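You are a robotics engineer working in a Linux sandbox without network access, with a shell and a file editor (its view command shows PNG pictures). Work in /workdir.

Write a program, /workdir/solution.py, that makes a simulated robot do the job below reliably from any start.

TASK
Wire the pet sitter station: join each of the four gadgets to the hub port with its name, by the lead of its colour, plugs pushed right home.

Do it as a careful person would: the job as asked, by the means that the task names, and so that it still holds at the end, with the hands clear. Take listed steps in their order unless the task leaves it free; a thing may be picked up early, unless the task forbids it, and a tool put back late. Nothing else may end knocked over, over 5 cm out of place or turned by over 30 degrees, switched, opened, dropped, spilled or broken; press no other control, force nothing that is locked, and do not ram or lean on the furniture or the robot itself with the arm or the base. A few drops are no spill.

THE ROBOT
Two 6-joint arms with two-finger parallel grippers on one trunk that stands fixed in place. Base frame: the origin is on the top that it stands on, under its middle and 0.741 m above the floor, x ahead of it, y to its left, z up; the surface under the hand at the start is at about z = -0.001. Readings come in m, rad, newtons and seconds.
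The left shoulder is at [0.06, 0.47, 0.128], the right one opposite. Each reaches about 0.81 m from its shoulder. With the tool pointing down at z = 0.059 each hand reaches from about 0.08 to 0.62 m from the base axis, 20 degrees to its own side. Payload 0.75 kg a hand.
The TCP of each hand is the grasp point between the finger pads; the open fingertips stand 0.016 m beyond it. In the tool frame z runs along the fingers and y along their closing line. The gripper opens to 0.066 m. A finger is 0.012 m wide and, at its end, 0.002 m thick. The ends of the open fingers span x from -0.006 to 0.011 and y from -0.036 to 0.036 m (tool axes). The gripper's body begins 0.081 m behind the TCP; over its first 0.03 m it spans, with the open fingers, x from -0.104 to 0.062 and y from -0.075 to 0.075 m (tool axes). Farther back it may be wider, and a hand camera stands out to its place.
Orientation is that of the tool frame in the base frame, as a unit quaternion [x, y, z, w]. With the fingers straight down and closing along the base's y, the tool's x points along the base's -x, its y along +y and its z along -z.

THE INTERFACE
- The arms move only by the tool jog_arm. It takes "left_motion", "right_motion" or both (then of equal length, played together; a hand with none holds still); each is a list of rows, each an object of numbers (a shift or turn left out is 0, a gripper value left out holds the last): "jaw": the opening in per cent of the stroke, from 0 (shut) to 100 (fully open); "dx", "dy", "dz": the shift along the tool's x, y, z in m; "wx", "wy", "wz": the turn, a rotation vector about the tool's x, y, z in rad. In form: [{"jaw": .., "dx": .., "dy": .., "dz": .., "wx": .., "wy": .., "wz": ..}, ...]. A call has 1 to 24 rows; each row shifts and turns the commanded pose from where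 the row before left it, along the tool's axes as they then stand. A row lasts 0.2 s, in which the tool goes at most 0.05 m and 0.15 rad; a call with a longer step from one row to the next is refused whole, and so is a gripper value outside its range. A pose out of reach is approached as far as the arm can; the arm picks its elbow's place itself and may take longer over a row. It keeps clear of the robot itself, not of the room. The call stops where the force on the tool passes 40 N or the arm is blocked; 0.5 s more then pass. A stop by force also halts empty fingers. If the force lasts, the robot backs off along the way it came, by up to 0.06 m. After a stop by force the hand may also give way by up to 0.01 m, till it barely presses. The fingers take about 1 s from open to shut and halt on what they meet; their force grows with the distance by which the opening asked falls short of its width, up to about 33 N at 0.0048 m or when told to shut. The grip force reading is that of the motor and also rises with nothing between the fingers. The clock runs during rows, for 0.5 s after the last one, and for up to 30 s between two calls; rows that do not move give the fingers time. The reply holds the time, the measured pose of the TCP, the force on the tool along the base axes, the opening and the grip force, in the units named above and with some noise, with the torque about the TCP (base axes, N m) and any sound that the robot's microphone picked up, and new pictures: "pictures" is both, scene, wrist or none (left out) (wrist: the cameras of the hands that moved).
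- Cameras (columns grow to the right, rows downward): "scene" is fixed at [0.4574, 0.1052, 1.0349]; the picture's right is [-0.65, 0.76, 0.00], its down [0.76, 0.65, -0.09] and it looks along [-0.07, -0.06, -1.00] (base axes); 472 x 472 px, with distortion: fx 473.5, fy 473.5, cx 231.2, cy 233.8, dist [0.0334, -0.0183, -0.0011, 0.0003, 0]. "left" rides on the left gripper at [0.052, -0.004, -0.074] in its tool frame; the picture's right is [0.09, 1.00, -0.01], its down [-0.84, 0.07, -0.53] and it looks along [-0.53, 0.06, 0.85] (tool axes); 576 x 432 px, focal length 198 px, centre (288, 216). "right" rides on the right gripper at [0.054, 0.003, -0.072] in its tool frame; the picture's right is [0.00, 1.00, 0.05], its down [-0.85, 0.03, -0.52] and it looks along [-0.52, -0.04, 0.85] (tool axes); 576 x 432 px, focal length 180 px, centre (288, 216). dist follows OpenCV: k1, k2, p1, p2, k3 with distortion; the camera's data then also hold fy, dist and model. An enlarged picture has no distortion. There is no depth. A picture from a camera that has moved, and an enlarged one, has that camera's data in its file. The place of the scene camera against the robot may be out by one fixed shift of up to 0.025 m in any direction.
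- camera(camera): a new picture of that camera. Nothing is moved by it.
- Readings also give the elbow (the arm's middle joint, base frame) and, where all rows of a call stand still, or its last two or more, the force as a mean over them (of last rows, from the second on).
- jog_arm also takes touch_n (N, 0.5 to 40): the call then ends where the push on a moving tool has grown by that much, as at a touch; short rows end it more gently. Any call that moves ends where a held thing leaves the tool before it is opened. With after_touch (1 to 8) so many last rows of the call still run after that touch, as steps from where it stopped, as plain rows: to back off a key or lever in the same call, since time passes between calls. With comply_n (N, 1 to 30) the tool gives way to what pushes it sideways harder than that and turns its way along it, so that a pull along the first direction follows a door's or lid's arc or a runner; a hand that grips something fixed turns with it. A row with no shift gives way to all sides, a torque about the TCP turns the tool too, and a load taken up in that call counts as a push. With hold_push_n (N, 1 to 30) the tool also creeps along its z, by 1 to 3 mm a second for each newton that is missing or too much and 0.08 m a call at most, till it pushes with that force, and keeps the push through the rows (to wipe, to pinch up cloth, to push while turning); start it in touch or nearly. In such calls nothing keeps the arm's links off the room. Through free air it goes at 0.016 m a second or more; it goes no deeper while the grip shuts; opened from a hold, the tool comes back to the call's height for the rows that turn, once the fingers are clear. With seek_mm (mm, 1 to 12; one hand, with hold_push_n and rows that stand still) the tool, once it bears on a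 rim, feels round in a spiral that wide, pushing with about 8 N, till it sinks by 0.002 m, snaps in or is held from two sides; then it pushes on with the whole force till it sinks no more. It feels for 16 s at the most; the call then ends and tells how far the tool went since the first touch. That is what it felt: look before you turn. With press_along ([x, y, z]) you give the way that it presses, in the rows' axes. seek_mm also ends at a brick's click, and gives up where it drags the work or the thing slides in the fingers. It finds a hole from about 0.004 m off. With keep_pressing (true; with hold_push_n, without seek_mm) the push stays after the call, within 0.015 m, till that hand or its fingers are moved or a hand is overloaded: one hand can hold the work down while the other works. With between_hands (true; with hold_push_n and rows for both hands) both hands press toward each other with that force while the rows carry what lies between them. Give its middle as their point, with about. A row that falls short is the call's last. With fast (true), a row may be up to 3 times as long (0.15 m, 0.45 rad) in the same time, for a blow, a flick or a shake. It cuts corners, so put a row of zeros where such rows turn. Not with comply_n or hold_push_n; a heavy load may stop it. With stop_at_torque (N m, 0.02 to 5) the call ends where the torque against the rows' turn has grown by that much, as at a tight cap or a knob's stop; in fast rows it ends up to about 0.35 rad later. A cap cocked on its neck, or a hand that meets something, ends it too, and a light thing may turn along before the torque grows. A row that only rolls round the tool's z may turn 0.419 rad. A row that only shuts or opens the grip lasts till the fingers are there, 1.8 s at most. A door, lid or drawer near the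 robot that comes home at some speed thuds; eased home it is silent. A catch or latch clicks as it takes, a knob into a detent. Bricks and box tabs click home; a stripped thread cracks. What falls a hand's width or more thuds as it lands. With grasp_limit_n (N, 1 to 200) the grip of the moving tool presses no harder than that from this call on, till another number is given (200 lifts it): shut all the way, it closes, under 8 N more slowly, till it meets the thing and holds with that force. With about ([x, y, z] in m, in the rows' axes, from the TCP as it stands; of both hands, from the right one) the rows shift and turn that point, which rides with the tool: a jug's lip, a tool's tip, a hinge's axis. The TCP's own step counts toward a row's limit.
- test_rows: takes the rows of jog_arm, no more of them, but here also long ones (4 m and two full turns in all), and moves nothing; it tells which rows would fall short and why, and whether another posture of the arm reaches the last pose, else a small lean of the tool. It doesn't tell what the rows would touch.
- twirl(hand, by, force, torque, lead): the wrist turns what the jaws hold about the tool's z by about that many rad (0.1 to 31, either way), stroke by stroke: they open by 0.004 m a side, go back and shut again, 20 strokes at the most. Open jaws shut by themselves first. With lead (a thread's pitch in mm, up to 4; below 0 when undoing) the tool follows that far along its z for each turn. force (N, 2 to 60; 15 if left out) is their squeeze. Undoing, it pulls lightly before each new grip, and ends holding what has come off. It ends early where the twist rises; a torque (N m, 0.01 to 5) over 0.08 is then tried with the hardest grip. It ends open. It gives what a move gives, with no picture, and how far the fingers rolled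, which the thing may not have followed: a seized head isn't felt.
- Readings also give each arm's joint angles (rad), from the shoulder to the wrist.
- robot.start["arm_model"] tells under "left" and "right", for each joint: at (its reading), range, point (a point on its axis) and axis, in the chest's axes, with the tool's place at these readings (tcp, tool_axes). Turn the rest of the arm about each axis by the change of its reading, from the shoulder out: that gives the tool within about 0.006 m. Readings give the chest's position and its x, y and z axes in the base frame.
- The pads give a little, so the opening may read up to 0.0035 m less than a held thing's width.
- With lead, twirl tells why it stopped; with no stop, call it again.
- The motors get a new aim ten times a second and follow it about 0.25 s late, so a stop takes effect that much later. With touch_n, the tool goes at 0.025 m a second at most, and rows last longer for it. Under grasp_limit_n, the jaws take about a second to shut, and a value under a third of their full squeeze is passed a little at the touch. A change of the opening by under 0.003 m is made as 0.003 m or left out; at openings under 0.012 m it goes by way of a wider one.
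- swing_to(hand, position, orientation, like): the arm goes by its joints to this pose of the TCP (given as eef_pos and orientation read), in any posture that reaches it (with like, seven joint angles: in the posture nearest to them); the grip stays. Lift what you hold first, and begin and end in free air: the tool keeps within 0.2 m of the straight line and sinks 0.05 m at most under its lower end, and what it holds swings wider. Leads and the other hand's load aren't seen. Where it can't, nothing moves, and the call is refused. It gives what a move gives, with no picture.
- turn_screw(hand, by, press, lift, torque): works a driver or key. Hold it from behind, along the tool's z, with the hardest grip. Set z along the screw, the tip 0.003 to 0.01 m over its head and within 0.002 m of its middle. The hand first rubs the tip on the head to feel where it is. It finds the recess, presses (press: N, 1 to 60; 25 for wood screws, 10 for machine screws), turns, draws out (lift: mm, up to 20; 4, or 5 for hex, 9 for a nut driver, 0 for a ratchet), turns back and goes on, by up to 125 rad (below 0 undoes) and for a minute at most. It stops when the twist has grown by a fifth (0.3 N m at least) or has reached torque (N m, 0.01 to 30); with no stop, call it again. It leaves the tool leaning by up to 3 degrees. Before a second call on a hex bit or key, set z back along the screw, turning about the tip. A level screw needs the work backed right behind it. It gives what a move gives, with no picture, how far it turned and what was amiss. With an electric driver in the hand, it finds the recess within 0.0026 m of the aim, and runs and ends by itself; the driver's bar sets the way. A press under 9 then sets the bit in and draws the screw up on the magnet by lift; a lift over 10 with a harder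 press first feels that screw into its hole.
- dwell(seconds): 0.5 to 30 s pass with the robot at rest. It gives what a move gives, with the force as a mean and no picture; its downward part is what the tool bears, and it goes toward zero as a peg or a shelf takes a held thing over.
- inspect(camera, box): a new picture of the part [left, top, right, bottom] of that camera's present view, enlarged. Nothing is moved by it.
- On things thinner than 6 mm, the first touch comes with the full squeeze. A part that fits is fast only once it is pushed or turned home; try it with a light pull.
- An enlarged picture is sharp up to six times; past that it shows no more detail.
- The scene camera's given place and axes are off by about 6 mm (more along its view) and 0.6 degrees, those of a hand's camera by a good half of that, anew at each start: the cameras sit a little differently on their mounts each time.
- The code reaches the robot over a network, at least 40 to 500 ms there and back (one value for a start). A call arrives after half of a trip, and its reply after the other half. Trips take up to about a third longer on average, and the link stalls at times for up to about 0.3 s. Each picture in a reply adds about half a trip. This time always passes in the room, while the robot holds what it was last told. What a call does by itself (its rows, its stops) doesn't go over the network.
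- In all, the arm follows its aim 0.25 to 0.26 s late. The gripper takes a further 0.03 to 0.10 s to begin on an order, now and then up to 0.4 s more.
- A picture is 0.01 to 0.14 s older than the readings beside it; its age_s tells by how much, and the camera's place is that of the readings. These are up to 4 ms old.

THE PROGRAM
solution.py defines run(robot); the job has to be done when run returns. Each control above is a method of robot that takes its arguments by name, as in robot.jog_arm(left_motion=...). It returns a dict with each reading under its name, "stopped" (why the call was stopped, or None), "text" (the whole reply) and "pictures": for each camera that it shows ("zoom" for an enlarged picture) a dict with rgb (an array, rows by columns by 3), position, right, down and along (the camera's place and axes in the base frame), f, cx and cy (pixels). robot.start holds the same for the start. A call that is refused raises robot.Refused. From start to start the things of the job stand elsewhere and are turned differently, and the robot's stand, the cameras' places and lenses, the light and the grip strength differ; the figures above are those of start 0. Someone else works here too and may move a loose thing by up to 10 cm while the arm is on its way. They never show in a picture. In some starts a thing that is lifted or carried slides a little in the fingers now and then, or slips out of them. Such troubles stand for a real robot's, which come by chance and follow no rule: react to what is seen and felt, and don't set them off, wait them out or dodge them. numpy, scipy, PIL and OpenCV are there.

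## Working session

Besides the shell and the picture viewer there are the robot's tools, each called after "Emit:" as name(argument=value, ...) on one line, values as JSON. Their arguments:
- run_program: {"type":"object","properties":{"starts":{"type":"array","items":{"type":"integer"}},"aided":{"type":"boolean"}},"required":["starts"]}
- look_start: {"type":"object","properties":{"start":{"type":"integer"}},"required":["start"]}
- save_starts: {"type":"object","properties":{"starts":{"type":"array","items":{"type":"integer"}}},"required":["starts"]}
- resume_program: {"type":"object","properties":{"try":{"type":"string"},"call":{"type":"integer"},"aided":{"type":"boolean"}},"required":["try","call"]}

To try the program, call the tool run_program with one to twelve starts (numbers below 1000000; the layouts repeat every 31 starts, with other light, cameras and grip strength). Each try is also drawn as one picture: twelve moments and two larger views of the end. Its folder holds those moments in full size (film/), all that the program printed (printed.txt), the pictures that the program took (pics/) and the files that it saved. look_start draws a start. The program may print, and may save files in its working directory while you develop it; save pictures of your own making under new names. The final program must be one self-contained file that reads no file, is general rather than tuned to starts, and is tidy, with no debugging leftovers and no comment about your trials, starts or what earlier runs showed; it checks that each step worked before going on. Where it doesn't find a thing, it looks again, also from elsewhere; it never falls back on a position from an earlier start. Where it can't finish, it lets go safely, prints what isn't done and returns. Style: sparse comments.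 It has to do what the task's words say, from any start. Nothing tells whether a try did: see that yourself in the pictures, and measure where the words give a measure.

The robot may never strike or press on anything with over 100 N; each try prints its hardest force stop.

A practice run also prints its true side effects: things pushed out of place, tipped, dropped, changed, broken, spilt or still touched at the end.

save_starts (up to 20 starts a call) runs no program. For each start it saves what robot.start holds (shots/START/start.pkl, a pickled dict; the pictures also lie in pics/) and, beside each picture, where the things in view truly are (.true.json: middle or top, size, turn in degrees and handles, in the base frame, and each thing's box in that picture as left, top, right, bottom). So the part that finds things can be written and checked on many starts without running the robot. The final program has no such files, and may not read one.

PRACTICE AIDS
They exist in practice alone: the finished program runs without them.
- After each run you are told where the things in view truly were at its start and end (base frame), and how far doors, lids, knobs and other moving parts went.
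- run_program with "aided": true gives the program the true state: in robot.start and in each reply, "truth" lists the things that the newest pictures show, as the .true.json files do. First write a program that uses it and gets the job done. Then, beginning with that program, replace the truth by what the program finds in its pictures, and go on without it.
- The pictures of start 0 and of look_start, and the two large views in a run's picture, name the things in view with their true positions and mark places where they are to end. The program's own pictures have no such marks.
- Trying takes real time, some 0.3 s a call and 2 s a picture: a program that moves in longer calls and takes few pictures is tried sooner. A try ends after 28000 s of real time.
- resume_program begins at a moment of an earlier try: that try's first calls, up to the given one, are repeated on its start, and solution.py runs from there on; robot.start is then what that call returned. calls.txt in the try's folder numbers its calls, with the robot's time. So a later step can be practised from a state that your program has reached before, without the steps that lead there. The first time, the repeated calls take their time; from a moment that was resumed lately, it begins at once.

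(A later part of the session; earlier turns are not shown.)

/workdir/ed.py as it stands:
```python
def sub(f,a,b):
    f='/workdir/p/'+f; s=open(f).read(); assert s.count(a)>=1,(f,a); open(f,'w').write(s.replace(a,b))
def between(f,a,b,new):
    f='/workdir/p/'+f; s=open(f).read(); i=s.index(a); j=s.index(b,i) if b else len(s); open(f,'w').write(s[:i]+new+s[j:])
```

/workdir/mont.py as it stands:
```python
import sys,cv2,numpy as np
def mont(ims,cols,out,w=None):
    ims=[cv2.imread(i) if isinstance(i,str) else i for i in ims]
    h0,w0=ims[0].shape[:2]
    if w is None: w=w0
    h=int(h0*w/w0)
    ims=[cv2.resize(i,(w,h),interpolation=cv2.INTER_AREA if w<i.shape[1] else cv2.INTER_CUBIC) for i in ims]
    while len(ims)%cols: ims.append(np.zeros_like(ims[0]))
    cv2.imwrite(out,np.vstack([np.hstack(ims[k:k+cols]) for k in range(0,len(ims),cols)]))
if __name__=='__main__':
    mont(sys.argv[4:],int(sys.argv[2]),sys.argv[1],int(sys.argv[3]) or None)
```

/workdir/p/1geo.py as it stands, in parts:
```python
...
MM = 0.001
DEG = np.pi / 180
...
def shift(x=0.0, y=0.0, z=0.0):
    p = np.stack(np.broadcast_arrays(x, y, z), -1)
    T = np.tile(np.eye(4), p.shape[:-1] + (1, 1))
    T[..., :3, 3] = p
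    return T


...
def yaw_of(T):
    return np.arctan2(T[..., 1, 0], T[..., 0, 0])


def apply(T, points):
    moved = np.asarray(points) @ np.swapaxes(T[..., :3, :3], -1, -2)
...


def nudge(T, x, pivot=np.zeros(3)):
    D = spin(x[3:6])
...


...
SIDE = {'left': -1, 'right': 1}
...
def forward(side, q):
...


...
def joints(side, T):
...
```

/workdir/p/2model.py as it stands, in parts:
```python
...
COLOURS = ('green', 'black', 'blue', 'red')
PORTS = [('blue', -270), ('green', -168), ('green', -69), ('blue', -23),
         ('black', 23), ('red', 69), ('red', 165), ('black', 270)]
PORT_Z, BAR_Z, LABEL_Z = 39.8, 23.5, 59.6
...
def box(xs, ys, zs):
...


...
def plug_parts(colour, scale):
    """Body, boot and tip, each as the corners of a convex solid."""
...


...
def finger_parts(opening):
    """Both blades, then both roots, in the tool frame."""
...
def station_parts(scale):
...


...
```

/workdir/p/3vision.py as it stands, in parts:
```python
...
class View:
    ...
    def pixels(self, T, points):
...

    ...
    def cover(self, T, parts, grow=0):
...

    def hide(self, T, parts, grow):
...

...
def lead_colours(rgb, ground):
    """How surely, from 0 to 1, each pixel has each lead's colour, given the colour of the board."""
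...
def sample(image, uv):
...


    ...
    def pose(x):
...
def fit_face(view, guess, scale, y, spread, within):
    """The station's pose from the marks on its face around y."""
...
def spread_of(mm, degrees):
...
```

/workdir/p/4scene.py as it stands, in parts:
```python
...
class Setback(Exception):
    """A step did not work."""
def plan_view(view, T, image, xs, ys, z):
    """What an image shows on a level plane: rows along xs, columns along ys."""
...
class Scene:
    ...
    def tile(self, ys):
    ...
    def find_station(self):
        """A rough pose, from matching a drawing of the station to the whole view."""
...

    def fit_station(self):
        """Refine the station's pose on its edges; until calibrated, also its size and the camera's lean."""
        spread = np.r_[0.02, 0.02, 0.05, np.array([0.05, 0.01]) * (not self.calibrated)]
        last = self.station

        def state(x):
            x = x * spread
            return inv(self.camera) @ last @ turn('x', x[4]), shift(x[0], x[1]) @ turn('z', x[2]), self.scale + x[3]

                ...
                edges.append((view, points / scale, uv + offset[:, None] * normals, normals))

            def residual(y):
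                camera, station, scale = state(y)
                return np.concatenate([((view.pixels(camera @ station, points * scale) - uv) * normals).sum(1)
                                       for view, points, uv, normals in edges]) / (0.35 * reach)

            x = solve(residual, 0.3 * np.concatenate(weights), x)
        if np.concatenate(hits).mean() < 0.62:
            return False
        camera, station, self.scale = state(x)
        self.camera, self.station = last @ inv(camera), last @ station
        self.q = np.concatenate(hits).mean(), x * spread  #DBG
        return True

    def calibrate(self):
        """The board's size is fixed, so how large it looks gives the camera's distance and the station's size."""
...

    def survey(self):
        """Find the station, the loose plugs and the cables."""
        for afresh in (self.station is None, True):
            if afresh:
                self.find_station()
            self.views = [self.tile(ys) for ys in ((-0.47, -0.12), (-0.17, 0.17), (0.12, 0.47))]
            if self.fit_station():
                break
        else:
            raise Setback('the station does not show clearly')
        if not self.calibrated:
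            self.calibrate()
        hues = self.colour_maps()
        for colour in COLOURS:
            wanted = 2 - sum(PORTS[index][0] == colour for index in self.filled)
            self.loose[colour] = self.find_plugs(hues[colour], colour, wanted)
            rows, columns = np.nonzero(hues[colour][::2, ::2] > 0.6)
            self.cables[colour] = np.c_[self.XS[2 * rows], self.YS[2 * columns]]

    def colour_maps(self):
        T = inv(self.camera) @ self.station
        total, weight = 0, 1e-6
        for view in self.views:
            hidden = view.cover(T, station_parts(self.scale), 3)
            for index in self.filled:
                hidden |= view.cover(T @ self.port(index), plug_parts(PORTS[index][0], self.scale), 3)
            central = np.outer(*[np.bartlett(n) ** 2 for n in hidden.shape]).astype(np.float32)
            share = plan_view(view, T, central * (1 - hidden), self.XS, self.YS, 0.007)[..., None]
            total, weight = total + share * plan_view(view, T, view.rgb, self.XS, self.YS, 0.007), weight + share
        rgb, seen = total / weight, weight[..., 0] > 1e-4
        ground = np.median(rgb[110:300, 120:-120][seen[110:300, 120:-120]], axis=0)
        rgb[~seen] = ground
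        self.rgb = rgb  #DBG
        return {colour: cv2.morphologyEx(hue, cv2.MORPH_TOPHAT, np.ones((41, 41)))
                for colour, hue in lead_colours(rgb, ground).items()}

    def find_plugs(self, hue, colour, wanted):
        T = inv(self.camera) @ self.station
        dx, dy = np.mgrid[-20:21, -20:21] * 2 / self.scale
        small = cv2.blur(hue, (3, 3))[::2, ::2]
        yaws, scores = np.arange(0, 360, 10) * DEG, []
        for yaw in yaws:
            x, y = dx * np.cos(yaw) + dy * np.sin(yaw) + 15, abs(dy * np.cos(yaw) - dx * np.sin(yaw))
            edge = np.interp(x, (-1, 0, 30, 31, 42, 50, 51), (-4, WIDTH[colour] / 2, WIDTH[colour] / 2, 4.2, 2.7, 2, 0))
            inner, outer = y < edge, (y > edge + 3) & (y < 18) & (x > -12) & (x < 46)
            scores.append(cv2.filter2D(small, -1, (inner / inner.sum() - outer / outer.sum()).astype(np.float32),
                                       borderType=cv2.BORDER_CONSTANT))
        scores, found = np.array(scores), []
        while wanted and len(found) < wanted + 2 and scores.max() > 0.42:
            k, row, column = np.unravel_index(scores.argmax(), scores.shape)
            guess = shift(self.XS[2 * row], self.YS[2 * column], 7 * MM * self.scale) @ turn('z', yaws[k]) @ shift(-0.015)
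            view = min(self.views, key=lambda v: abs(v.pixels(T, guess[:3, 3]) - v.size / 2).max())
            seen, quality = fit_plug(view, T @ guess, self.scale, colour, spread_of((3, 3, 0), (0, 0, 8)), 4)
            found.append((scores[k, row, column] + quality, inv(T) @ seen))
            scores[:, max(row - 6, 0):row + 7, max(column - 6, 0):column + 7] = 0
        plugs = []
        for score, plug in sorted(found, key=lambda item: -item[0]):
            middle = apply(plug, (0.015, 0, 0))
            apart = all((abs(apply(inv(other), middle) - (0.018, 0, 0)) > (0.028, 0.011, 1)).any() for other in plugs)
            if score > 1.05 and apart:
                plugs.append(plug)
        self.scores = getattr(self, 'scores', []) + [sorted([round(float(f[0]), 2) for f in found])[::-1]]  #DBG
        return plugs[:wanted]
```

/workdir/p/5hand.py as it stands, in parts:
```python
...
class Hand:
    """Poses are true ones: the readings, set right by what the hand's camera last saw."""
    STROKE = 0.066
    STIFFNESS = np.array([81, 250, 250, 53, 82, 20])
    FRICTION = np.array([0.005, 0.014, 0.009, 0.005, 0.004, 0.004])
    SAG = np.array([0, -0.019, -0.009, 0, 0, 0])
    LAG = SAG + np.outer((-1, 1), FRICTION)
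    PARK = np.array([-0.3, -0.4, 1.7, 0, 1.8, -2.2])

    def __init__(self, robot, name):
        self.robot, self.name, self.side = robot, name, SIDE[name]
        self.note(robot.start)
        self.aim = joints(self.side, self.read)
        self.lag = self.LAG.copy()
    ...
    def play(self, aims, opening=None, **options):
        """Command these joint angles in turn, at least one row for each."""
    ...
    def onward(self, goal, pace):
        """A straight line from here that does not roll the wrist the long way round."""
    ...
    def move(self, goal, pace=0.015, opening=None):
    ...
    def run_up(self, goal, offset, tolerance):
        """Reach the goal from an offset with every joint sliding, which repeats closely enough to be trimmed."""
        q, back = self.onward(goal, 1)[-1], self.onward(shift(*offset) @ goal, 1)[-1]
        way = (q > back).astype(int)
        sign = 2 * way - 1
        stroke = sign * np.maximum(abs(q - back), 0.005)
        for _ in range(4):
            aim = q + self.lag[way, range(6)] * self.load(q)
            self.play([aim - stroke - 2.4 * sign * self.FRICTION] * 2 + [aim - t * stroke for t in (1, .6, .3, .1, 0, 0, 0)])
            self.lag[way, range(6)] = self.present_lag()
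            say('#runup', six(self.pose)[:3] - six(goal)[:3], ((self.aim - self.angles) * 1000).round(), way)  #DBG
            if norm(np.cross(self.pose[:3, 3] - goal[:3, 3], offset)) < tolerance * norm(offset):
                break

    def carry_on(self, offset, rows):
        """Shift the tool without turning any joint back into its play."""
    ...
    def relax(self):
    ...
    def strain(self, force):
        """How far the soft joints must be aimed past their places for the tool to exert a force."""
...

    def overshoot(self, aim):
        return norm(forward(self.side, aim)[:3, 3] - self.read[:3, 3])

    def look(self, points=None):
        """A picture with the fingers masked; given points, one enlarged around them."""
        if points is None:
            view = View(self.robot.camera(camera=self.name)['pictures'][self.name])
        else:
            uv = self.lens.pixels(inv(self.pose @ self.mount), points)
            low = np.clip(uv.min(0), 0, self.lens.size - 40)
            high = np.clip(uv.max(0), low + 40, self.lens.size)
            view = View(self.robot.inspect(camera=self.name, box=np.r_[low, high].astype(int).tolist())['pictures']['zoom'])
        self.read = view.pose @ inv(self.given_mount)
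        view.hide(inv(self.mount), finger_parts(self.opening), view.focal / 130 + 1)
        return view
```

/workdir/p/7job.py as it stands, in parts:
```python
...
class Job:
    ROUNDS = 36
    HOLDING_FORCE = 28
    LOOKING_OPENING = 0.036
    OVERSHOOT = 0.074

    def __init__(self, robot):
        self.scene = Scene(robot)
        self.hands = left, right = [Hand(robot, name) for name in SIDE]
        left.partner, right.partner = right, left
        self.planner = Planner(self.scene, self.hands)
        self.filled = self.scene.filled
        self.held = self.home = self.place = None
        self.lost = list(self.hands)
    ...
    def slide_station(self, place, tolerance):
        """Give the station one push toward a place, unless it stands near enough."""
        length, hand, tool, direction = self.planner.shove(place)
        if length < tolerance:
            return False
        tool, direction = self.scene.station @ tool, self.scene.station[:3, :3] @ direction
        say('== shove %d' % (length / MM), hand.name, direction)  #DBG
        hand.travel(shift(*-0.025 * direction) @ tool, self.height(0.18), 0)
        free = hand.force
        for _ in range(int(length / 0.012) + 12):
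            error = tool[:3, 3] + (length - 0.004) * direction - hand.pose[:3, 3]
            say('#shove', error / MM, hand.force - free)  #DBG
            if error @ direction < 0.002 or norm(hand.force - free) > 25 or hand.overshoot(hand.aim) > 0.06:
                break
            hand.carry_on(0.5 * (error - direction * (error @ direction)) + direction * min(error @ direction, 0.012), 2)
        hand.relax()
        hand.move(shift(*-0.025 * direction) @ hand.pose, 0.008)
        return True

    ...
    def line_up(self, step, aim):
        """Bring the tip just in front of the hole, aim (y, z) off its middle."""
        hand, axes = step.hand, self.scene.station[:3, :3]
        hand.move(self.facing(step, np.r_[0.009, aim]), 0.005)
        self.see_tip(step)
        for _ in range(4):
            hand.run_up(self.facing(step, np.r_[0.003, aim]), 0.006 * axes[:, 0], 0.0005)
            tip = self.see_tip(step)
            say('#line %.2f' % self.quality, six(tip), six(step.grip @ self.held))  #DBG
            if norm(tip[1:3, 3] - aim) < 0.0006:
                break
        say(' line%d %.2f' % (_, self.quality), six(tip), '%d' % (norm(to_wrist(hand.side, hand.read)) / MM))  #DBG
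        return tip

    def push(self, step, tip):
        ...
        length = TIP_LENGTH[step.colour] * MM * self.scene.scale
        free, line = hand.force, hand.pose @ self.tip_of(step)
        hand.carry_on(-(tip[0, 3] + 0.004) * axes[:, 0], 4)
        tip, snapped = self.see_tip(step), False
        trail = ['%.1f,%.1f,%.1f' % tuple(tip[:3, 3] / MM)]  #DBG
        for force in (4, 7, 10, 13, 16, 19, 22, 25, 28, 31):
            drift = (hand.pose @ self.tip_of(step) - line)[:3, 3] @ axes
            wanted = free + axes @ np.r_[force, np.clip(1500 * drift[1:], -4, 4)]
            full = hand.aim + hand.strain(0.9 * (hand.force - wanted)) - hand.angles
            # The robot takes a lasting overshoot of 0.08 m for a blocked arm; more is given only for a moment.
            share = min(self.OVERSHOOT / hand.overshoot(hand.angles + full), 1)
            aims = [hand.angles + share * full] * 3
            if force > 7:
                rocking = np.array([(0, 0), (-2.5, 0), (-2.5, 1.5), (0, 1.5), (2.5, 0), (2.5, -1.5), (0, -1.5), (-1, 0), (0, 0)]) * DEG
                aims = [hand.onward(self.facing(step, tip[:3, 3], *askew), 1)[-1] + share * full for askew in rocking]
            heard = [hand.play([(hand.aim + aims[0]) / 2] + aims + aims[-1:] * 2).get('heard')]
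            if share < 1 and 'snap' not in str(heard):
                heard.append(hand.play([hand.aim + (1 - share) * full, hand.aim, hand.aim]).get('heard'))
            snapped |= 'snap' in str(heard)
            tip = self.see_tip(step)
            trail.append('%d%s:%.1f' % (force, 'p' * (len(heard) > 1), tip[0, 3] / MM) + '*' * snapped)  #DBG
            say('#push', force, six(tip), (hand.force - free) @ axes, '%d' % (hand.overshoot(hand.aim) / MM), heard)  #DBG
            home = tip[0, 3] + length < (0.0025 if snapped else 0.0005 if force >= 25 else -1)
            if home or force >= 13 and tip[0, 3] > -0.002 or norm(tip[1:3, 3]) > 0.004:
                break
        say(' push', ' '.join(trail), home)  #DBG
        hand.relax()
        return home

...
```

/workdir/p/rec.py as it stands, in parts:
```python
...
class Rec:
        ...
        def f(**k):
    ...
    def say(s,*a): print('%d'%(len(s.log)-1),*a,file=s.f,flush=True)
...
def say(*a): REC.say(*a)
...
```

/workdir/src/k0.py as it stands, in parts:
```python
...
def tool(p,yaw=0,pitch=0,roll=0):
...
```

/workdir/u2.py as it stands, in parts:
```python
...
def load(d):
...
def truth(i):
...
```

View /workdir/v/m.png

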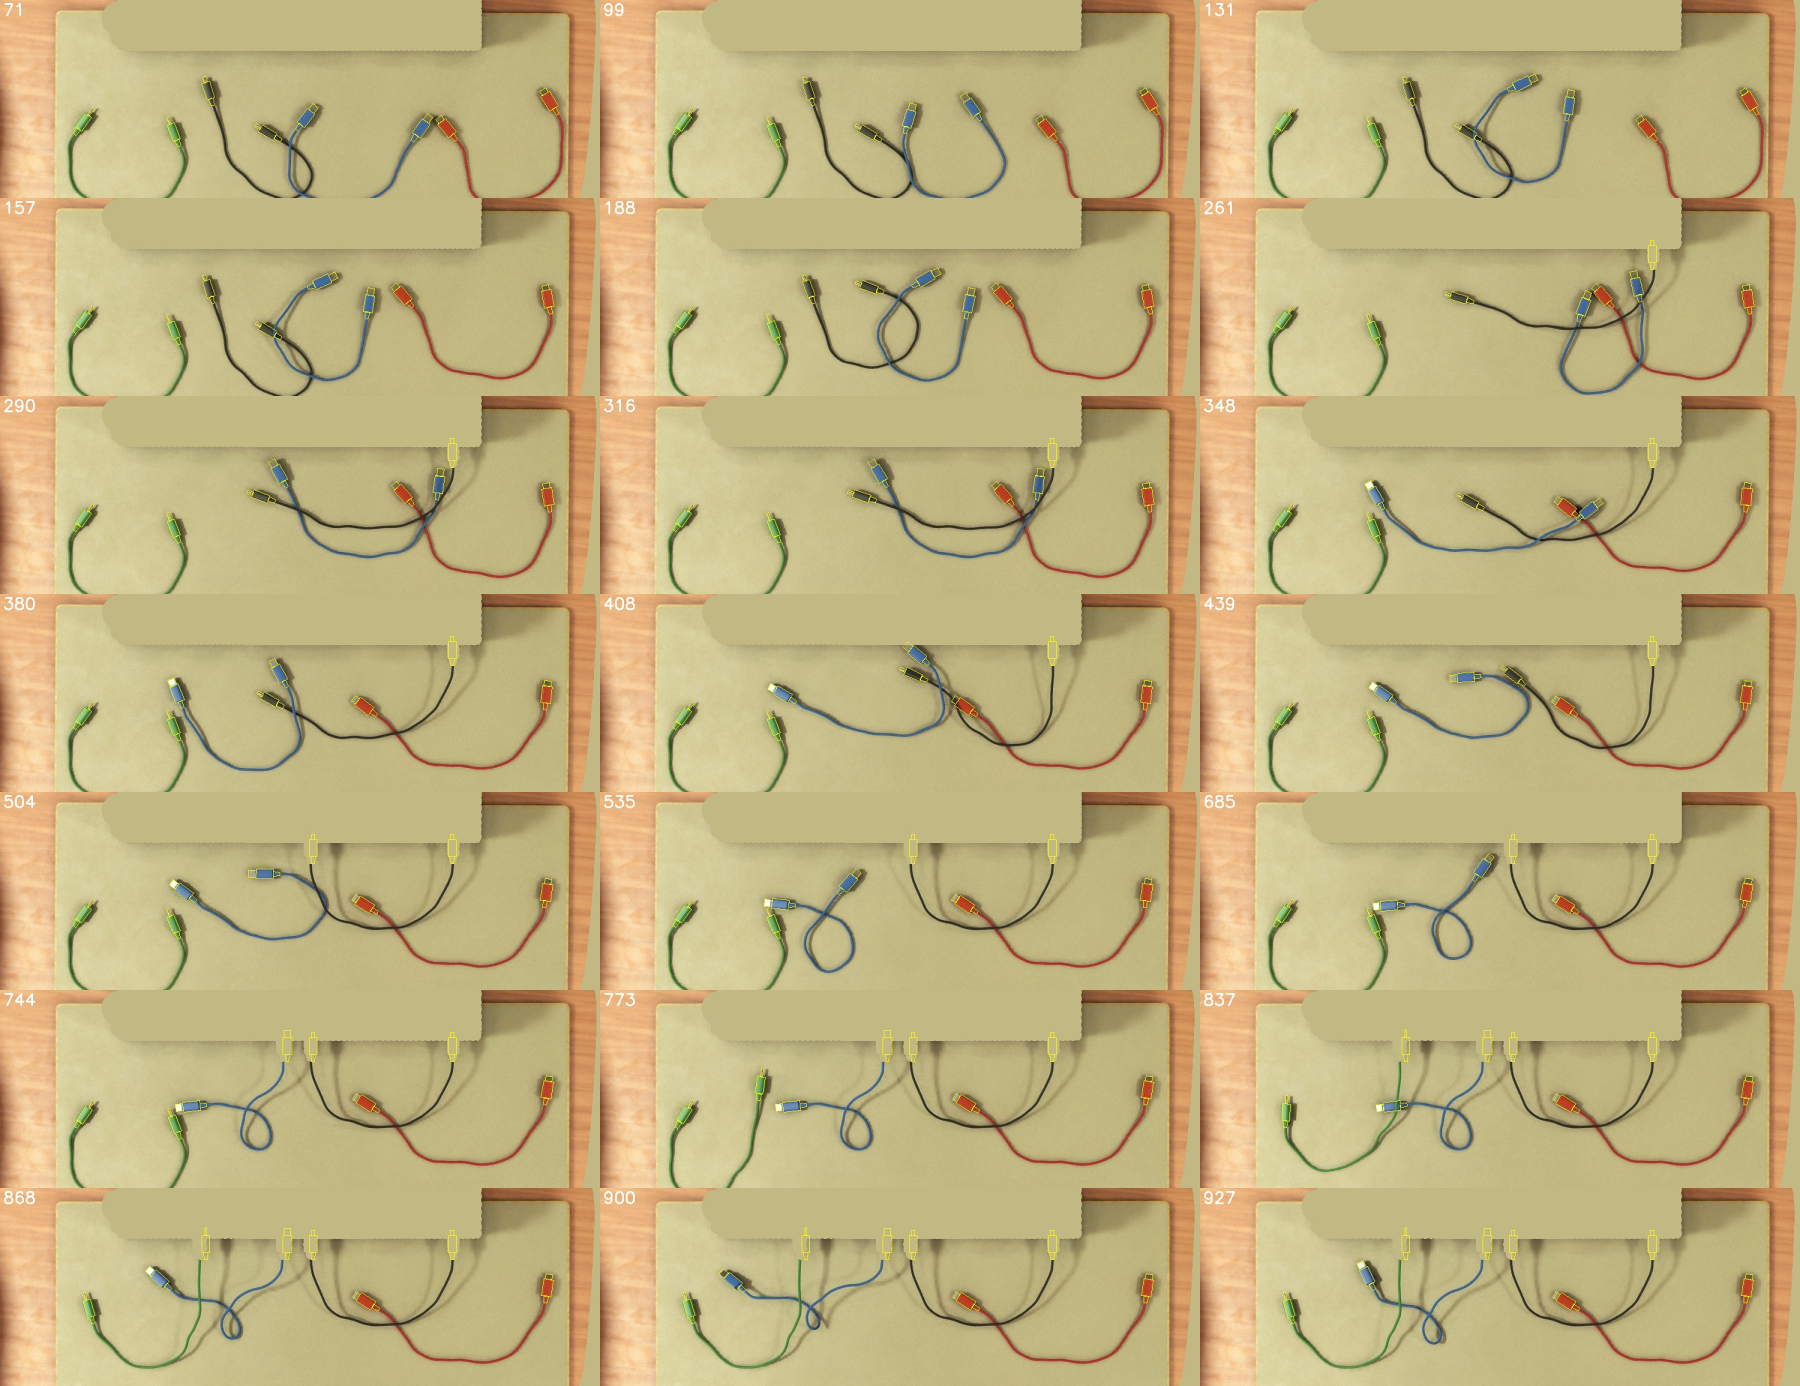

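```bash
cd /workdir && ./lg -a 019_start27 | awk '$1>=560 && $1<=610' | cut -c1-130; cat a14.py; python3 - <<'E'
from u2 import *
out=[]
for d in sorted(glob.glob('shots/*'),key=lambda d:int(d[6:])):
    i=int(d[6:]); S,s,t=truth(i); c=json.load(open(d+'/pics/000_scene.json'))
    p=apply(inv(S),c['position'] if 'position' in c else c['pos'])
    out.append('%d:(%.2f %.2f %.2f)'%(i,*p)+(' x%.3f y%.2f yaw%d'%(S[0,3],S[1,3],yaw_of(S)/DEG) if i<31 else ''))
print(' | '.join(out))
E
```

```text
563 #held down [1.6 -0.3 -0.6] [1.3 -1.4 26.4]
564 #face 1.00 [0 -0.1 -0.1 0 0 -0.1]
566 #face 1.00 [0.7 0.5 0.4 0.1 0.4 -0.2]
567 #runup [0.6 -2 1.5] [5 -18 -17 4 5 -0] [1 1 0 0 1 1]
568 #runup [-0.6 -0.6 2.5] [6 -8 -28 -1 7 4] [1 1 0 0 1 1]
569 #runup [0.6 2.2 -3.3] [3 -25 -6 3 4 3] [1 1 0 0 1 1]
570 #runup [1 -1.4 3.5] [6 -30 16 3 -14 7] [1 1 0 0 1 1]
571 #face 1.00 [-0.7 0 0.4 -0.1 -0.2 0.1]
571 #line 0.99 [3.2 -0.6 1.3 4.3 -3.4 -0.4] [1.1 0 -0.8 -0.2 -9.3 -1.3]
572 #runup [-0.5 1.3 -5.1] [5 -33 4 0 1 1] [1 1 0 0 1 1]
573 #runup [-1.1 -1.2 0] [5 -37 13 1 -13 0] [1 1 0 0 1 1]
574 #runup [1.1 0.7 4.3] [4 -19 -11 3 7 6] [1 1 0 0 1 1]
575 #runup [0.2 -1 1.3] [6 -31 18 1 -16 2] [1 1 0 0 1 1]
576 #face 1.00 [-0.3 0.1 0 0 -0.4 0]
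576 #line 0.99 [3.5 0.1 -0.5 4.6 -3.9 -0.4] [1.2 -0.1 -0.7 0.1 -10.1 -1.2]
576 line1 0.99 [3.5 0.1 -0.5 4.6 -3.9 -0.4] 601
578 #face 1.00 [1 0 -0.2 0 0.3 -0.2]
580 #face 1.00 [-0.6 -0.3 0.5 0.3 -0.2 0.3]
580 #push 4 [2.3 10.6 -6 6.9 -8.8 -0.7] [8.6 2.9 -1.8] 34 [None]
580 push 3.1,-2.6,-10.9 4:2.3 False
583 #face 1.00 [0.1 0.3 -0.4 -0.1 0 0.1]
585 #face 1.00 [0.3 -0.1 0 -0.2 0.1 -0.2]
586 #runup [-1 -1 -8.5] [6 -11 -37 6 27 6] [1 1 0 1 1 1]
587 #runup [-1 0.6 -1.4] [4 -22 -20 7 16 3] [1 1 0 1 1 1]
588 #runup [0 -0.5 5.7] [4 -9 -26 7 14 7] [1 1 0 1 1 1]
589 #runup [1.7 0.7 -0.5] [7 -29 12 3 -3 7] [1 1 0 1 1 1]
590 #face 1.00 [-0.4 0.2 0.3 0 -0.2 -0.1]
590 #line 0.97 [5 1.6 -5.5 6.8 -6.1 -0.5] [2 -0.1 -0.1 0.7 -13.3 -1.5]
591 #runup [-1.7 0 -1.3] [4 -23 -5 2 4 -0] [1 1 0 0 1 1]
592 #runup [-0.2 -0.2 2.3] [4 -18 -6 2 2 5] [1 1 0 0 1 1]
593 #runup [-1.2 -1.9 -2.4] [4 -12 -25 4 6 1] [1 1 0 0 1 1]
594 #runup [1.3 1.6 2.6] [5 -20 -2 2 -1 6] [1 1 0 0 1 1]
595 #face 1.00 [0.1 -0.3 0 -0.1 -0.2 -0]
595 #line 0.98 [5.1 2.9 -1.9 6.7 -5.1 -0] [1.5 0 -0.5 0.7 -11.6 -1.4]
596 #runup [-0.6 -1.6 0.9] [6 -37 20 0 -19 7] [1 0 1 0 1 1]
597 #runup [0 0.9 -10.5] [5 -47 5 1 2 6] [1 0 1 0 1 1]
598 #runup [-1.4 -0.6 -0.1] [5 -40 -9 0 5 4] [1 0 1 0 1 1]
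599 #face 1.00 [-0.2 0.1 0 0 -0.1 -0]
599 #line 1.00 [2.2 0.9 -3.7 5.8 -3.2 -0.4] [1.1 0.1 -0.8 0.8 -9.6 -1.4]
600 #runup [-1.8 -3.8 -6.1] [6 -8 -45 2 19 6] [1 1 0 0 1 1]
601 #runup [0.7 3.4 -5.4] [4 -59 38 -2 -16 2] [1 1 0 0 1 1]
602 #runup [0 -0.6 8] [4 -20 -12 1 12 4] [1 1 0 0 1 1]
603 #runup [-0.3 -1.1 -4.2] [5 -26 -15 1 12 7] [1 1 0 0 1 1]
604 #face 1.00 [0.5 0.2 -0.4 0.1 0.2 -0.1]
604 #line 0.93 [4.1 -0.3 -7.2 4.8 -6.3 -0.2] [1.7 0 -0.3 1.1 -12 -1.4]
604 line3 0.93 [4.1 -0.3 -7.2 4.8 -6.3 -0.2] 600
606 #face 0.99 [0.5 -0.3 0.1 0 0.3 -0]
608 #face 1.00 [-0.5 0 0.1 0 -0.3 0.1]
608 #push 4 [2.6 -0.5 -5.7 4.9 -8.8 -0.7] [-0.2 -4.7 -2.5] 33 [None]
608 push 3.5,-3.3,-12.1 4:2.6 False
from u2 import *
class Fake:
    def __init__(s,L): s.start=L[0][2]; s.z=[r for n,k,r,t in L if n=='inspect' and k['camera']=='scene']
    def inspect(s,**k): return s.z.pop(0)
ims=[]
for d in sorted(glob.glob('runs/'+sys.argv[1]+'_*'),key=lambda d:int(d.split('start')[1])):
    i=int(d.split('start')[1]); L=load(d[5:]); f=Fake(L); S,s,t=truth(i%31)
    if d[5:8]=='006': f.z.insert(0,dict(pictures=dict(zoom=[r for n,k,r,_ in L if n=='camera'][0]['pictures']['scene'])))
    sc=Scene(f); t0=time.time()
    try: sc.survey([])
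    except Exception as e: print(i,'FAIL',repr(e)); continue
    im=np.ascontiguousarray(sc.rgb[...,::-1].astype('u1')); err=[]
    for c in COLOURS:
        for p in sc.cables[c]: im[int(round(p[0]*1000))+80,int(round(p[1]*1000))+500]=dict(red=(255,0,255),green=(0,255,0),blue=(255,255,0),black=(255,255,255))[c]
        for P in sc.loose[c]:
            for part in plug_parts(c,sc.scale): cv2.polylines(im,[cv2.convexHull((apply(P,part)[:,1::-1]*1000+(500,80)).round().astype('i4'))],True,(0,255,255),1)
            m=apply(P,[(42-TIP_LENGTH[c])/2000*s,0,0]); tt=min([x for x in t if x['name']==c+' plug'] or [None],key=lambda x:x and norm(apply(inv(S),x['centre'])-m))
            if tt and norm(apply(inv(S),tt['centre'])-m)<0.03: err.append(np.r_[(m-apply(inv(S),tt['centre']))[:2]*1000,(yaw_of(S@P)/DEG+90-tt['yaw']+180)%360-180])
    print(i,'%.1fs q%.2f ds%.3f'%(time.time()-t0,sc.q[0],sc.scale-s),six(inv(S)@sc.station)[[0,1,2,5]],sum(map(len,sc.loose.values())),np.abs(err).max(0).round(1),'min',min(x[1] if len(x)>1 else 0 for x in sc.scores),'3rd',max(x[2] if len(x)>2 else 0 for x in sc.scores))
    cv2.putText(im,str(i),(5,25),0,0.9,(255,255,255),2); ims.append(im)
pickle.dump(ims,open('v/ims.pkl','wb')); mont(ims[:12],2,'v/m.png',950)
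0:(0.10 0.05 1.03) x0.354 y0.06 yaw-1 | 1:(0.08 0.09 1.07) x0.278 y0.05 yaw-1 | 2:(0.24 -0.01 1.07) x0.414 y0.01 yaw4 | 3:(0.19 0.21 0.99) x0.366 y0.07 yaw3 | 4:(0.28 -0.06 1.00) x0.304 y0.04 yaw-6 | 5:(0.19 -0.04 1.06) x0.365 y0.06 yaw3 | 6:(0.21 0.18 1.03) x0.350 y0.09 yaw5 | 7:(0.21 0.08 1.02) x0.327 y0.06 yaw1 | 8:(0.18 0.15 1.05) x0.445 y0.08 yaw8 | 9:(0.21 -0.04 1.04) x0.428 y0.10 yaw10 | 10:(0.62 0.32 0.72) x0.325 y0.07 yaw1 | 11:(0.11 0.00 1.06) x0.400 y0.08 yaw5 | 12:(0.04 -0.01 1.08) x0.365 y0.09 yaw8 | 13:(0.31 -0.06 0.99) x0.277 y0.03 yaw-5 | 14:(0.20 -0.25 1.00) x0.306 y0.05 yaw3 | 15:(0.06 0.02 1.09) x0.435 y0.03 yaw2 | 16:(0.23 0.10 1.03) x0.234 y0.05 yaw-6 | 17:(0.10 0.19 1.02) x0.450 y0.07 yaw0 | 18:(0.03 0.07 1.05) x0.407 y0.04 yaw-3 | 19:(0.04 0.12 1.07) x0.474 y0.03 yaw4 | 20:(0.05 -0.05 1.08) x0.360 y0.08 yaw3 | 21:(0.07 0.01 1.05) x0.445 y0.06 yaw0 | 22:(0.24 0.09 1.01) x0.342 y0.08 yaw-4 | 23:(0.10 0.07 1.03) x0.452 y-0.01 yaw-7 | 24:(0.28 -0.05 1.01) x0.374 y0.02 yaw-5 | 25:(-0.07 0.03 1.07) x0.258 y0.02 yaw-1 | 26:(0.18 0.09 1.06) x0.319 y0.03 yaw0 | 27:(0.11 0.19 1.07) x0.452 y0.02 yaw11 | 28:(0.26 -0.06 1.03) x0.317 y0.07 yaw6 | 29:(0.08 0.16 1.03) x0.455 y-0.00 yaw-5 | 30:(0.25 -0.07 0.98) x0.346 y0.04 yaw-8 | 31:(0.42 -0.04 1.30) | 32:(0.26 0.11 1.02) | 33:(0.23 0.20 1.05) | 34:(0.27 0.01 1.00) | 35:(0.20 0.19 1.01) | 36:(0.02 0.04 1.09) | 37:(0.20 -0.24 1.01) | 38:(0.14 -0.13 1.03) | 39:(0.03 0.16 1.07) | 40:(0.02 -0.38 1.20) | 41:(0.51 0.71 0.33) | 42:(0.10 -0.30 1.01) | 43:(0.20 0.04 1.05) | 44:(0.19 0.13 1.02) | 45:(0.21 0.14 1.03) | 46:(0.16 -0.17 1.05) | 47:(0.30 -0.01 1.01) | 48:(0.29 -0.07 0.98) | 49:(0.23 0.17 0.99) | 50:(0.11 0.25 1.04) | 51:(0.17 -0.09 1.05) | 52:(0.09 0.21 1.03) | 53:(0.23 -0.01 1.02) | 54:(0.02 0.11 1.04) | 55:(0.28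 -0.18 0.99) | 56:(-0.09 0.04 1.07) | 57:(0.25 0.11 1.03) | 58:(0.04 -0.05 1.09) | 59:(0.23 -0.02 1.04) | 60:(0.16 -0.18 1.13) | 61:(0.17 -0.00 1.01) | 62:(0.20 0.08 1.00) | 63:(0.21 0.24 1.01) | 64:(0.28 -0.05 1.05) | 65:(0.08 -0.32 0.99) | 66:(0.15 0.09 1.04) | 67:(0.30 0.03 1.02) | 68:(0.05 -0.02 1.07) | 69:(0.25 0.17 0.99) | 70:(0.20 0.02 1.06) | 71:(0.12 0.18 1.04) | 72:(0.28 -0.05 1.03) | 81:(0.31 -0.00 1.01) | 103:(0.15 -0.12 1.06) | 134:(0.04 -0.01 1.08) | 165:(0.14 0.09 1.07)
```

```bash
cd /workdir && ./lg -a 019_start* | grep -B1 -E " line[0-9]" | grep -v '^--' | tr -d '[]' | awk '/#line/{p=$14} / line[0-9]/{printf "%s:%s:%d ", $NF, substr($2,5), p}' | tr ' ' '\n' | sort -n | tr '\n' ' '; echo; ./lg 019_start{0,16,2,21,25,4} | grep -E "==|##|!!|SOUND| plug" | grep -v shove | cut -d' ' -f2- | sed 's/== //' | tr '\n' ';' | sed 's/;019/\n019/g'
```

```text
345:0:-1 353:1:-2 377:0:-1 393:1:-4 400:1:-2 408:0:0 412:0:0 425:1:1 426:0:0 433:2:0 444:0:0 445:0:-2 451:1:0 453:0:-2 463:2:-2 464:1:-1 469:3:7 477:1:-1 478:3:-1 479:1:-1 480:1:0 505:0:-2 505:1:-1 510:3:1 512:0:-11 521:1:-1 521:3:-6 524:2:0 527:1:-3 534:3:-28 536:0:-5 538:0:-1 540:2:2 549:0:-2 552:1:-2 554:3:-1 559:1:-18 561:0:0 563:0:-3 565:0:-1 565:1:-1 567:1:-2 569:0:-1 573:0:0 576:1:-1 579:1:-1 581:0:2 581:1:0 583:1:-1 584:0:-7 584:1:-3 584:2:-2 585:0:-1 594:1:0 597:3:-13 598:2:-3 599:3:-6 600:3:-12 600:3:-5 600:3:-7 601:1:-10 
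019_start0;black7 (25,-18,30) L-8/x5;blue0 (55,32,0) L4/>(42,-56,0);blue3 (27,160,-3) L-8/>(55,-22,20);black4 (117,-76,80) L-28/x-10;blue3 (56,-27,46) L-4/;green1 (45,-263,39) Rr-16/>(90,-260,0);green1 (87,-260,6) R-16/;blue0 (43,-61,7) R0/;green2 (22,-370,11) R-4/x5;red5 (24,201,15) L-16/;red6 (16,344,-34) Lr-20/>(42,150,0);red6 (40,150,7) L-8/
019_start16;blue3 (115,181,32) L-4/>(70,85,40);black7 (110,-29,-2) L-8/x5;blue0 (82,38,-3) L-4/>(42,-32,20);blue3 (71,87,49) L-4/>(130,25,40);black4 (105,-40,57) L-8/;blue0 (43,-28,17) L-4/>(55,-68,0);blue3 (133,28,62) L-8/;plug 0.86 [0 -2 12 -3 -1 0];green1 (114,-226,-57) R-16/;blue0 (55,-68,-5) R-8/;green2 (17,-357,-5) R-8/;red5 (66,212,23) L-8/;red6 (76,396,-56) Lr-4/>(42,125,-20);red6 (40,122,3) L-8/
019_start2;red5 (113,184,-15) L-4/>(55,135,20);black7 (78,19,-4) L0x-10/;plug 0.67 [-1 1 1 4 2 -1];blue0 (116,32,-10) L12x-10/>(30,-22,-20);blue0 (30,-25,-12) Rr8/>(90,-130,-20);blue3 (78,111,-21) L0/x-10>(30,-33,20);black4 (188,-59,109) L-36z10/x-30;blue3 (29,-34,21) R4z-10/x1;green1 (82,-205,-31) R-16/;blue0 (85,-133,0) R-4/;green2 (126,-429,57) Rr-8/>(55,-200,0);green2 (59,-207,-19) R-8/x10;plug 0.81 [-10 15 -8 2 -4 2];red5 (55,138,18) L-4/;red6 (30,401,-58) Lr-4/>(55,152,-20);red6 (46,145,12) L-8/
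019_start21;black7 (87,-29,-1) L8x-10/>(70,42,20);plug 0.64 [-1 0 0 -2 1 -0];black7 (71,48,5) L-8/x10;blue0 (83,2,0) L12/x-10>(55,-80,-20);blue3 (69,83,6) L4/>(30,-22,0);black4 (95,-65,61) L-20x-10/x-15;plug 0.66 [0 0 1 0 0 0];blue3 (24,-26,18) L-4z-10/x-2;green1 (52,-299,11) R-16z-10/x20;blue0 (55,-85,-8) R4x10/;green2 (58,-360,10) R-12z-10/x30;red5 (81,156,54) L-8/;red6 (55,354,-35) Lr-4/>(55,152,0);red6 (54,154,6) L-8/
019_start25;black7 (77,-88,51) L-24/;blue0 (85,-11,42) L-8/>(42,-73,40);black4 (120,-79,82) L-12/;plug 0.70 [-2 -2 2 3 0 -1];blue3 (98,116,28) L-4/;green1 (75,-252,-6) R-16/;blue0 (43,-67,22) R-8/;green2 (93,-401,44) Rr-4/>(130,-212,20);green2 (103,-196,-51) R-4/;plug 0.85 [-2 1 1 26 3 -2];red5 (42,201,13) L-12/;red6 (91,367,-60) Lr-4/>(55,155,-20);red6 (54,152,-6) L-8/
019_start4;black7 (57,-70,48) L-16/x5;blue0 (71,41,40) L-8/>(42,-73,40);blue3 (89,104,41) L-4/>(110,-9,60);black4 (120,-77,75) L-24/;blue3 (112,-6,72) L-4/;green1 (126,-243,-9) R-16/;blue0 (45,-71,33) R-8/;green2 (28,-352,14) R-8/;red5 (40,189,24) L-16/;red6 (104,396,-71) Lr-4/>(55,143,0);red6 (53,142,10) L-8/;
```

```bash
cd /workdir && cp -r p old/p019 && cat > a22.py <<'E'
# bearings fit test
from u2 import *
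import os
if not os.path.exists('bear.pkl'):
    out=[]
    for d in sorted(glob.glob('runs/01[69]_start*')):
        L=load(d[5:]); 
        for l in open(d+'/log.txt'):
            if ' bearings ' in l:
                i=int(l.split()[0]); nm=l.split()[2]; c=L[i][2]['pictures'][nm]; h=L[i][3][nm]
                out.append((d[5:],i,nm,c,h,c['TS'],c.get('s',0.97)))
                if d.endswith('019_start19') and nm=='left':
                    for j in (16,18,20):
                        c2=L[j][2]['pictures'][nm]; v=View(c2); v.hide(inv(h['mount']),finger_parts(h['opening']),v.focal/130+1)
                        T,q=fit_face(v,inv(v.pose)@View(c).pose@c['TS'],c['s'],0.22,spread_of(5,2),14); print(j,q)
                        out.append((d[5:],j,nm,c2,h,T,c['s']))
    pickle.dump(out,open('bear.pkl','wb'))
rng=np.random.default_rng(1); tot=Counter(); t0=time.time()
for d,i,nm,c,h,TS,s in pickle.load(open('bear.pkl','rb')):
    v=View(c); v.hide(inv(h['mount']),finger_parts(h['opening']),v.focal/130+1); y=-0.22*SIDE[nm]; res=''
    for k in range(8):
        g=nudge(TS,rng.normal(size=6)*spread_of(11,3),np.array([0,y,0.04]))
        T,q=fit_face(v,g,s,y,spread_of(12,3),35)
        e=norm(apply(T,(0,y,0.04))-apply(TS,(0,y,0.04)))/MM
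        res+='.' if q>0.65 and e<6 else 'W' if q>0.65 else 'x'
    tot.update(res)
    if set(res)!={'.'}: print(d,i,nm,res)
print(tot,'%.2fs each'%((time.time()-t0)/sum(tot.values())))
E
python3 a22.py
```

```text
16 0.8006357
18 0.6181915
20 0.7563717
016_start16 16 left x..x..x.
019_start16 16 left .xxx...x
019_start19 184 left .x.....W
019_start19 16 left ..x.xx..
019_start19 18 left xxxxxxxx
019_start19 20 left xWxxxxxx
019_start2 16 left .x.W..x.
019_start25 16 left ...W...x
019_start27 11 right .....x..
Counter({'.': 166, 'x': 30, 'W': 4}) 0.38s each
```

```bash
cd /workdir && cat > a23.py <<'E'
from u2 import *
F=[];E=[];miss=[];n=0
for d in sorted(glob.glob('runs/'+sys.argv[1]+'_start*')):
    L=load(d[5:])
    for i,(nm,k,r,_) in enumerate(L):
        st=r.get('pictures',{}).get('zoom',{}).get('state')
        if not st: continue
        n+=1
        if sum(map(len,st['loose'].values()))+len(st['filled'])<8: miss.append((d[5:],i))
        views=[View(L[j][2]['pictures']['zoom']) for j in (i-2,i-1,i)]
        T=inv(st['camera'])@st['station']; s=st['scale']
        for idx,(c,y) in enumerate(PORTS):
            P=box(np.arange(6,28,3),(-4,0,4),(0,))*MM+(0,y*MM*s,PORT_Z*MM*s)
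            v=min(views,key=lambda v:abs(v.pixels(T,P[0])-v.size/2).max())
            g=np.median(sample(v.rgb,v.pixels(T,box(np.arange(40,200,10),np.arange(-60,60,10)+y,(0,))*MM)),axis=0)
            h=lead_colours(sample(v.rgb,v.pixels(T,P)),g)[c].mean()
            (F if idx in st['filled'] else E).append((round(float(h),2),d[9:],i,idx))
print(n,miss); print(sorted(F)[:30]); print(sorted(E)[-12:],len(F),len(E))
E
python3 a23.py 019 | cut -c1-1200; python3 - <<'E'
import re
s=open('/workdir/a23.py').read().replace("print(sorted(F)[:30])","print([f for f in sorted(F) if not (f[1]=='start21' and f[2]>670)][:12])")
open('/workdir/a23.py','w').write(s)
E
python3 a23.py 019 | sed -n 2p
```

```text
167 []
[(0.0, 'start21', 691, 0), (0.0, 'start21', 691, 1), (0.0, 'start21', 691, 2), (0.0, 'start21', 691, 3), (0.0, 'start21', 691, 5), (0.0, 'start21', 691, 6), (0.0, 'start21', 691, 7), (0.0, 'start21', 714, 0), (0.0, 'start21', 714, 1), (0.0, 'start21', 714, 2), (0.0, 'start21', 714, 3), (0.0, 'start21', 714, 5), (0.0, 'start21', 714, 6), (0.0, 'start21', 714, 7), (0.0, 'start21', 737, 0), (0.0, 'start21', 737, 1), (0.0, 'start21', 737, 2), (0.0, 'start21', 737, 3), (0.0, 'start21', 737, 5), (0.0, 'start21', 737, 6), (0.0, 'start21', 737, 7), (0.0, 'start21', 760, 0), (0.0, 'start21', 760, 1), (0.0, 'start21', 760, 2), (0.0, 'start21', 760, 3), (0.0, 'start21', 760, 5), (0.0, 'start21', 760, 6), (0.0, 'start21', 760, 7), (0.0, 'start21', 783, 0), (0.0, 'start21', 783, 1)]
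[(0.0, 'start4', 297, 5), (0.0, 'start4', 297, 6), (0.0, 'start4', 353, 2), (0.0, 'start4', 353, 5), (0.0, 'start4', 353, 6), (0.0, 'start4', 410, 5), (0.0, 'start4', 410, 6), (0.0, 'start4', 477, 6), (0.0, 'start4', 504, 6), (0.07, 'start27', 408, 4), (0.12, 'start21', 222, 3), (0.13, 'start21', 274, 3)] 467 869
[(0.68, 'start25', 285, 4), (0.69, 'start25', 227, 4), (0.74, 'start0', 358, 4), (0.74, 'start0', 563, 4), (0.75, 'start0', 260, 4), (0.75, 'start0', 482, 4), (0.75, 'start0', 536, 4), (0.75, 'start0', 621, 4), (0.75, 'start27', 504, 4), (0.76, 'start0', 196, 4), (0.76, 'start0', 287, 4), (0.76, 'start0', 420, 4)]
```

```bash
cd /workdir && cat > e.py <<'E'
from ed import *
# ---- scene
sub('4scene.py',"def fit_station(self):","def fit_station(self, least):")
sub('4scene.py',"if np.concatenate(hits).mean() < 0.62:","say('#fit %.2f' % np.concatenate(hits).mean()) if np.concatenate(hits).mean() < 0.8 else 0  #DBG\n        if np.concatenate(hits).mean() < least:")
between('4scene.py',"    def survey(self):","        dx, dy = np.mgrid",'''    def survey(self):
        """Find the station, the loose plugs and the cables, and check the plugs that are in."""
        for afresh, least in ((self.station is None, 0.8), (True, 0.62)):
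            if afresh:
                self.find_station()
            self.views = [self.tile(ys) for ys in ((-0.47, -0.12), (-0.17, 0.17), (0.12, 0.47))]
            if self.fit_station(least):
                break
        else:
            raise Setback('the station does not show clearly')
        if not self.calibrated:
            self.calibrate()
        for view in self.views:
            view.pose = self.camera
        self.filled -= {index for index in self.filled if not self.shows_plug(index)}
        hues = self.colour_maps(self.views)
        for colour in COLOURS:
            self.loose[colour] = []
            self.find_plugs(self.views, hues[colour], colour)
            rows, columns = np.nonzero(hues[colour][::2, ::2] > 0.6)
            self.cables[colour] = np.c_[self.XS[2 * rows], self.YS[2 * columns]]

    def missing(self, colours=COLOURS):
        """How many plugs are neither in nor found."""
        return sum(2 - len(self.loose[colour]) - sum(PORTS[i][0] == colour for i in self.filled) for colour in colours)

    def best_view(self, views, point):
        """The view that shows a point nearest its middle, and the station's pose in it."""
        return min(((view, inv(view.pose) @ self.station) for view in views),
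                   key=lambda pair: abs(pair[0].pixels(pair[1], point) - pair[0].size / 2).max())

    def shows_plug(self, index):
        port = self.port(index)
        view, T = self.best_view(self.views, port[:3, 3])
        body = box(range(6, 28, 3), (-4, 0, 4), (0,))
        board = box(range(40, 200, 10), range(-60, 60, 10), (-PORT_Z,))
        body, board = [sample(view.rgb, view.pixels(T @ port, points * MM)) for points in (body, board)]
        if lead_colours(body, np.median(board, axis=0))[PORTS[index][0]].mean() < 0.5: say('EMPTY?', index, lead_colours(body, np.median(board, axis=0))[PORTS[index][0]].mean())  #DBG
        return lead_colours(body, np.median(board, axis=0))[PORTS[index][0]].mean() > 0.2

    def colour_maps(self, views):
        total, weight = 0, 1e-6
        for view in views:
            T = inv(view.pose) @ self.station
            hidden = view.cover(T, station_parts(self.scale), 3)
            for index in self.filled:
                hidden |= view.cover(T @ self.port(index), plug_parts(PORTS[index][0], self.scale), 3)
            central = np.outer(*[np.bartlett(n) ** 2 for n in hidden.shape]).astype(np.float32)
            share = plan_view(view, T, central * view.free * (1 - hidden), self.XS, self.YS, 0.007)[..., None]
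            total, weight = total + share * plan_view(view, T, view.rgb, self.XS, self.YS, 0.007), weight + share
        rgb, seen = total / weight, weight[..., 0] > 1e-4
        ground = np.median(rgb[110:300, 120:-120][seen[110:300, 120:-120]], axis=0)
        rgb[~seen] = ground
        self.rgb = rgb  #DBG
        return {colour: cv2.morphologyEx(hue, cv2.MORPH_TOPHAT, np.ones((41, 41)))
                for colour, hue in lead_colours(rgb, ground).items()}

    def find_plugs(self, views, hue, colour):
        """Add the missing plugs of this colour, as far as they show, to the loose ones."""
        wanted = self.missing([colour])
''')
sub('4scene.py',"view = min(self.views, key=lambda v: abs(v.pixels(T, guess[:3, 3]) - v.size / 2).max())","view, T = self.best_view(views, guess[:3, 3])")
sub('4scene.py',"        plugs = []\n","        plugs = self.loose[colour]\n")
sub('4scene.py',"if score > 1.05 and apart:","if score > 1.05 and apart and self.missing([colour]):")
sub('4scene.py',"        return plugs[:wanted]\n","")
# ---- hand
between('5hand.py',"        q, back = self.onward(goal, 1)[-1]","        for _ in range(4):",'''        q = self.onward(goal, 1)[-1]
        ahead = joints(self.side, shift(*-np.asarray(offset)) @ forward(self.side, q)) - q
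        way = (ahead > 0).astype(int)
        sign = 2 * way - 1
        stroke = sign * np.maximum(abs(ahead) * min(0.03 / abs(ahead[:5]).max(), 1), 0.005).clip(max=0.03)
''')
sub('5hand.py',"    STROKE = 0.066\n","    STROKE = 0.066\n    # Aimed farther than this beyond where it is, in m or in rad of its first joint, the arm counts as blocked.\n    OVERSHOOT, OVERTURN = 0.074, 0.12\n")
between('5hand.py',"    def overshoot(self, aim):","    def look(",'''    def lead_for(self, force):
        """The same for the whole load, once that force is added, as far as the first joint bears it."""
        lead = self.aim + self.strain(force) - self.angles
        lead[0] = np.clip(lead[0], -self.OVERTURN, self.OVERTURN)
        return lead

    def bearable(self, lead):
        """The share of this lead that may last."""
        return min(self.OVERSHOOT / norm(forward(self.side, self.angles + lead)[:3, 3] - self.read[:3, 3]), 1)

''')
# ---- job
sub('7job.py',"    OVERSHOOT = 0.074\n","")
sub('7job.py',"ROUNDS = 36","ROUNDS = 60")
between('7job.py',"            full = hand.aim + hand.strain(0.9","            aims = [hand.angles + share",'''            full = hand.lead_for(0.9 * (hand.force - wanted))
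            share = hand.bearable(full)
''')
sub('7job.py',"'%d' % (hand.overshoot(hand.aim) / MM)","'%.2f %.3f' % (share, full[0])")
between('7job.py',"        for _ in range(int(length / 0.012) + 12):","        hand.relax()\n        hand.move(shift(*-0.025",'''        stalled = 0
        for _ in range(int(length / 0.012) + 12):
            error = tool[:3, 3] + (length - 0.002) * direction - hand.pose[:3, 3]
            say('#shove', error / MM, hand.force - free, (hand.aim - hand.angles)[0].round(3))  #DBG
            if error @ direction < 0.005 or stalled > 2:
                break
            if (free - hand.force) @ direction > 17:
                # Bearing part of the station's weight lets it slide more easily.
                lead = hand.lead_for(3 * direction + (0, 0, hand.force[2] - free[2] + 5 + 2 * stalled))
                hand.play([hand.angles + hand.bearable(lead) * lead] * 4)
                stalled += (tool[:3, 3] + length * direction - hand.pose[:3, 3] - error) @ direction > 0.001
            else:
                hand.carry_on(0.4 * (error - direction * (error @ direction)) + direction * min(error @ direction, 0.01), 2)
''')
E
python3 e.py
```

```text
(no output)
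```

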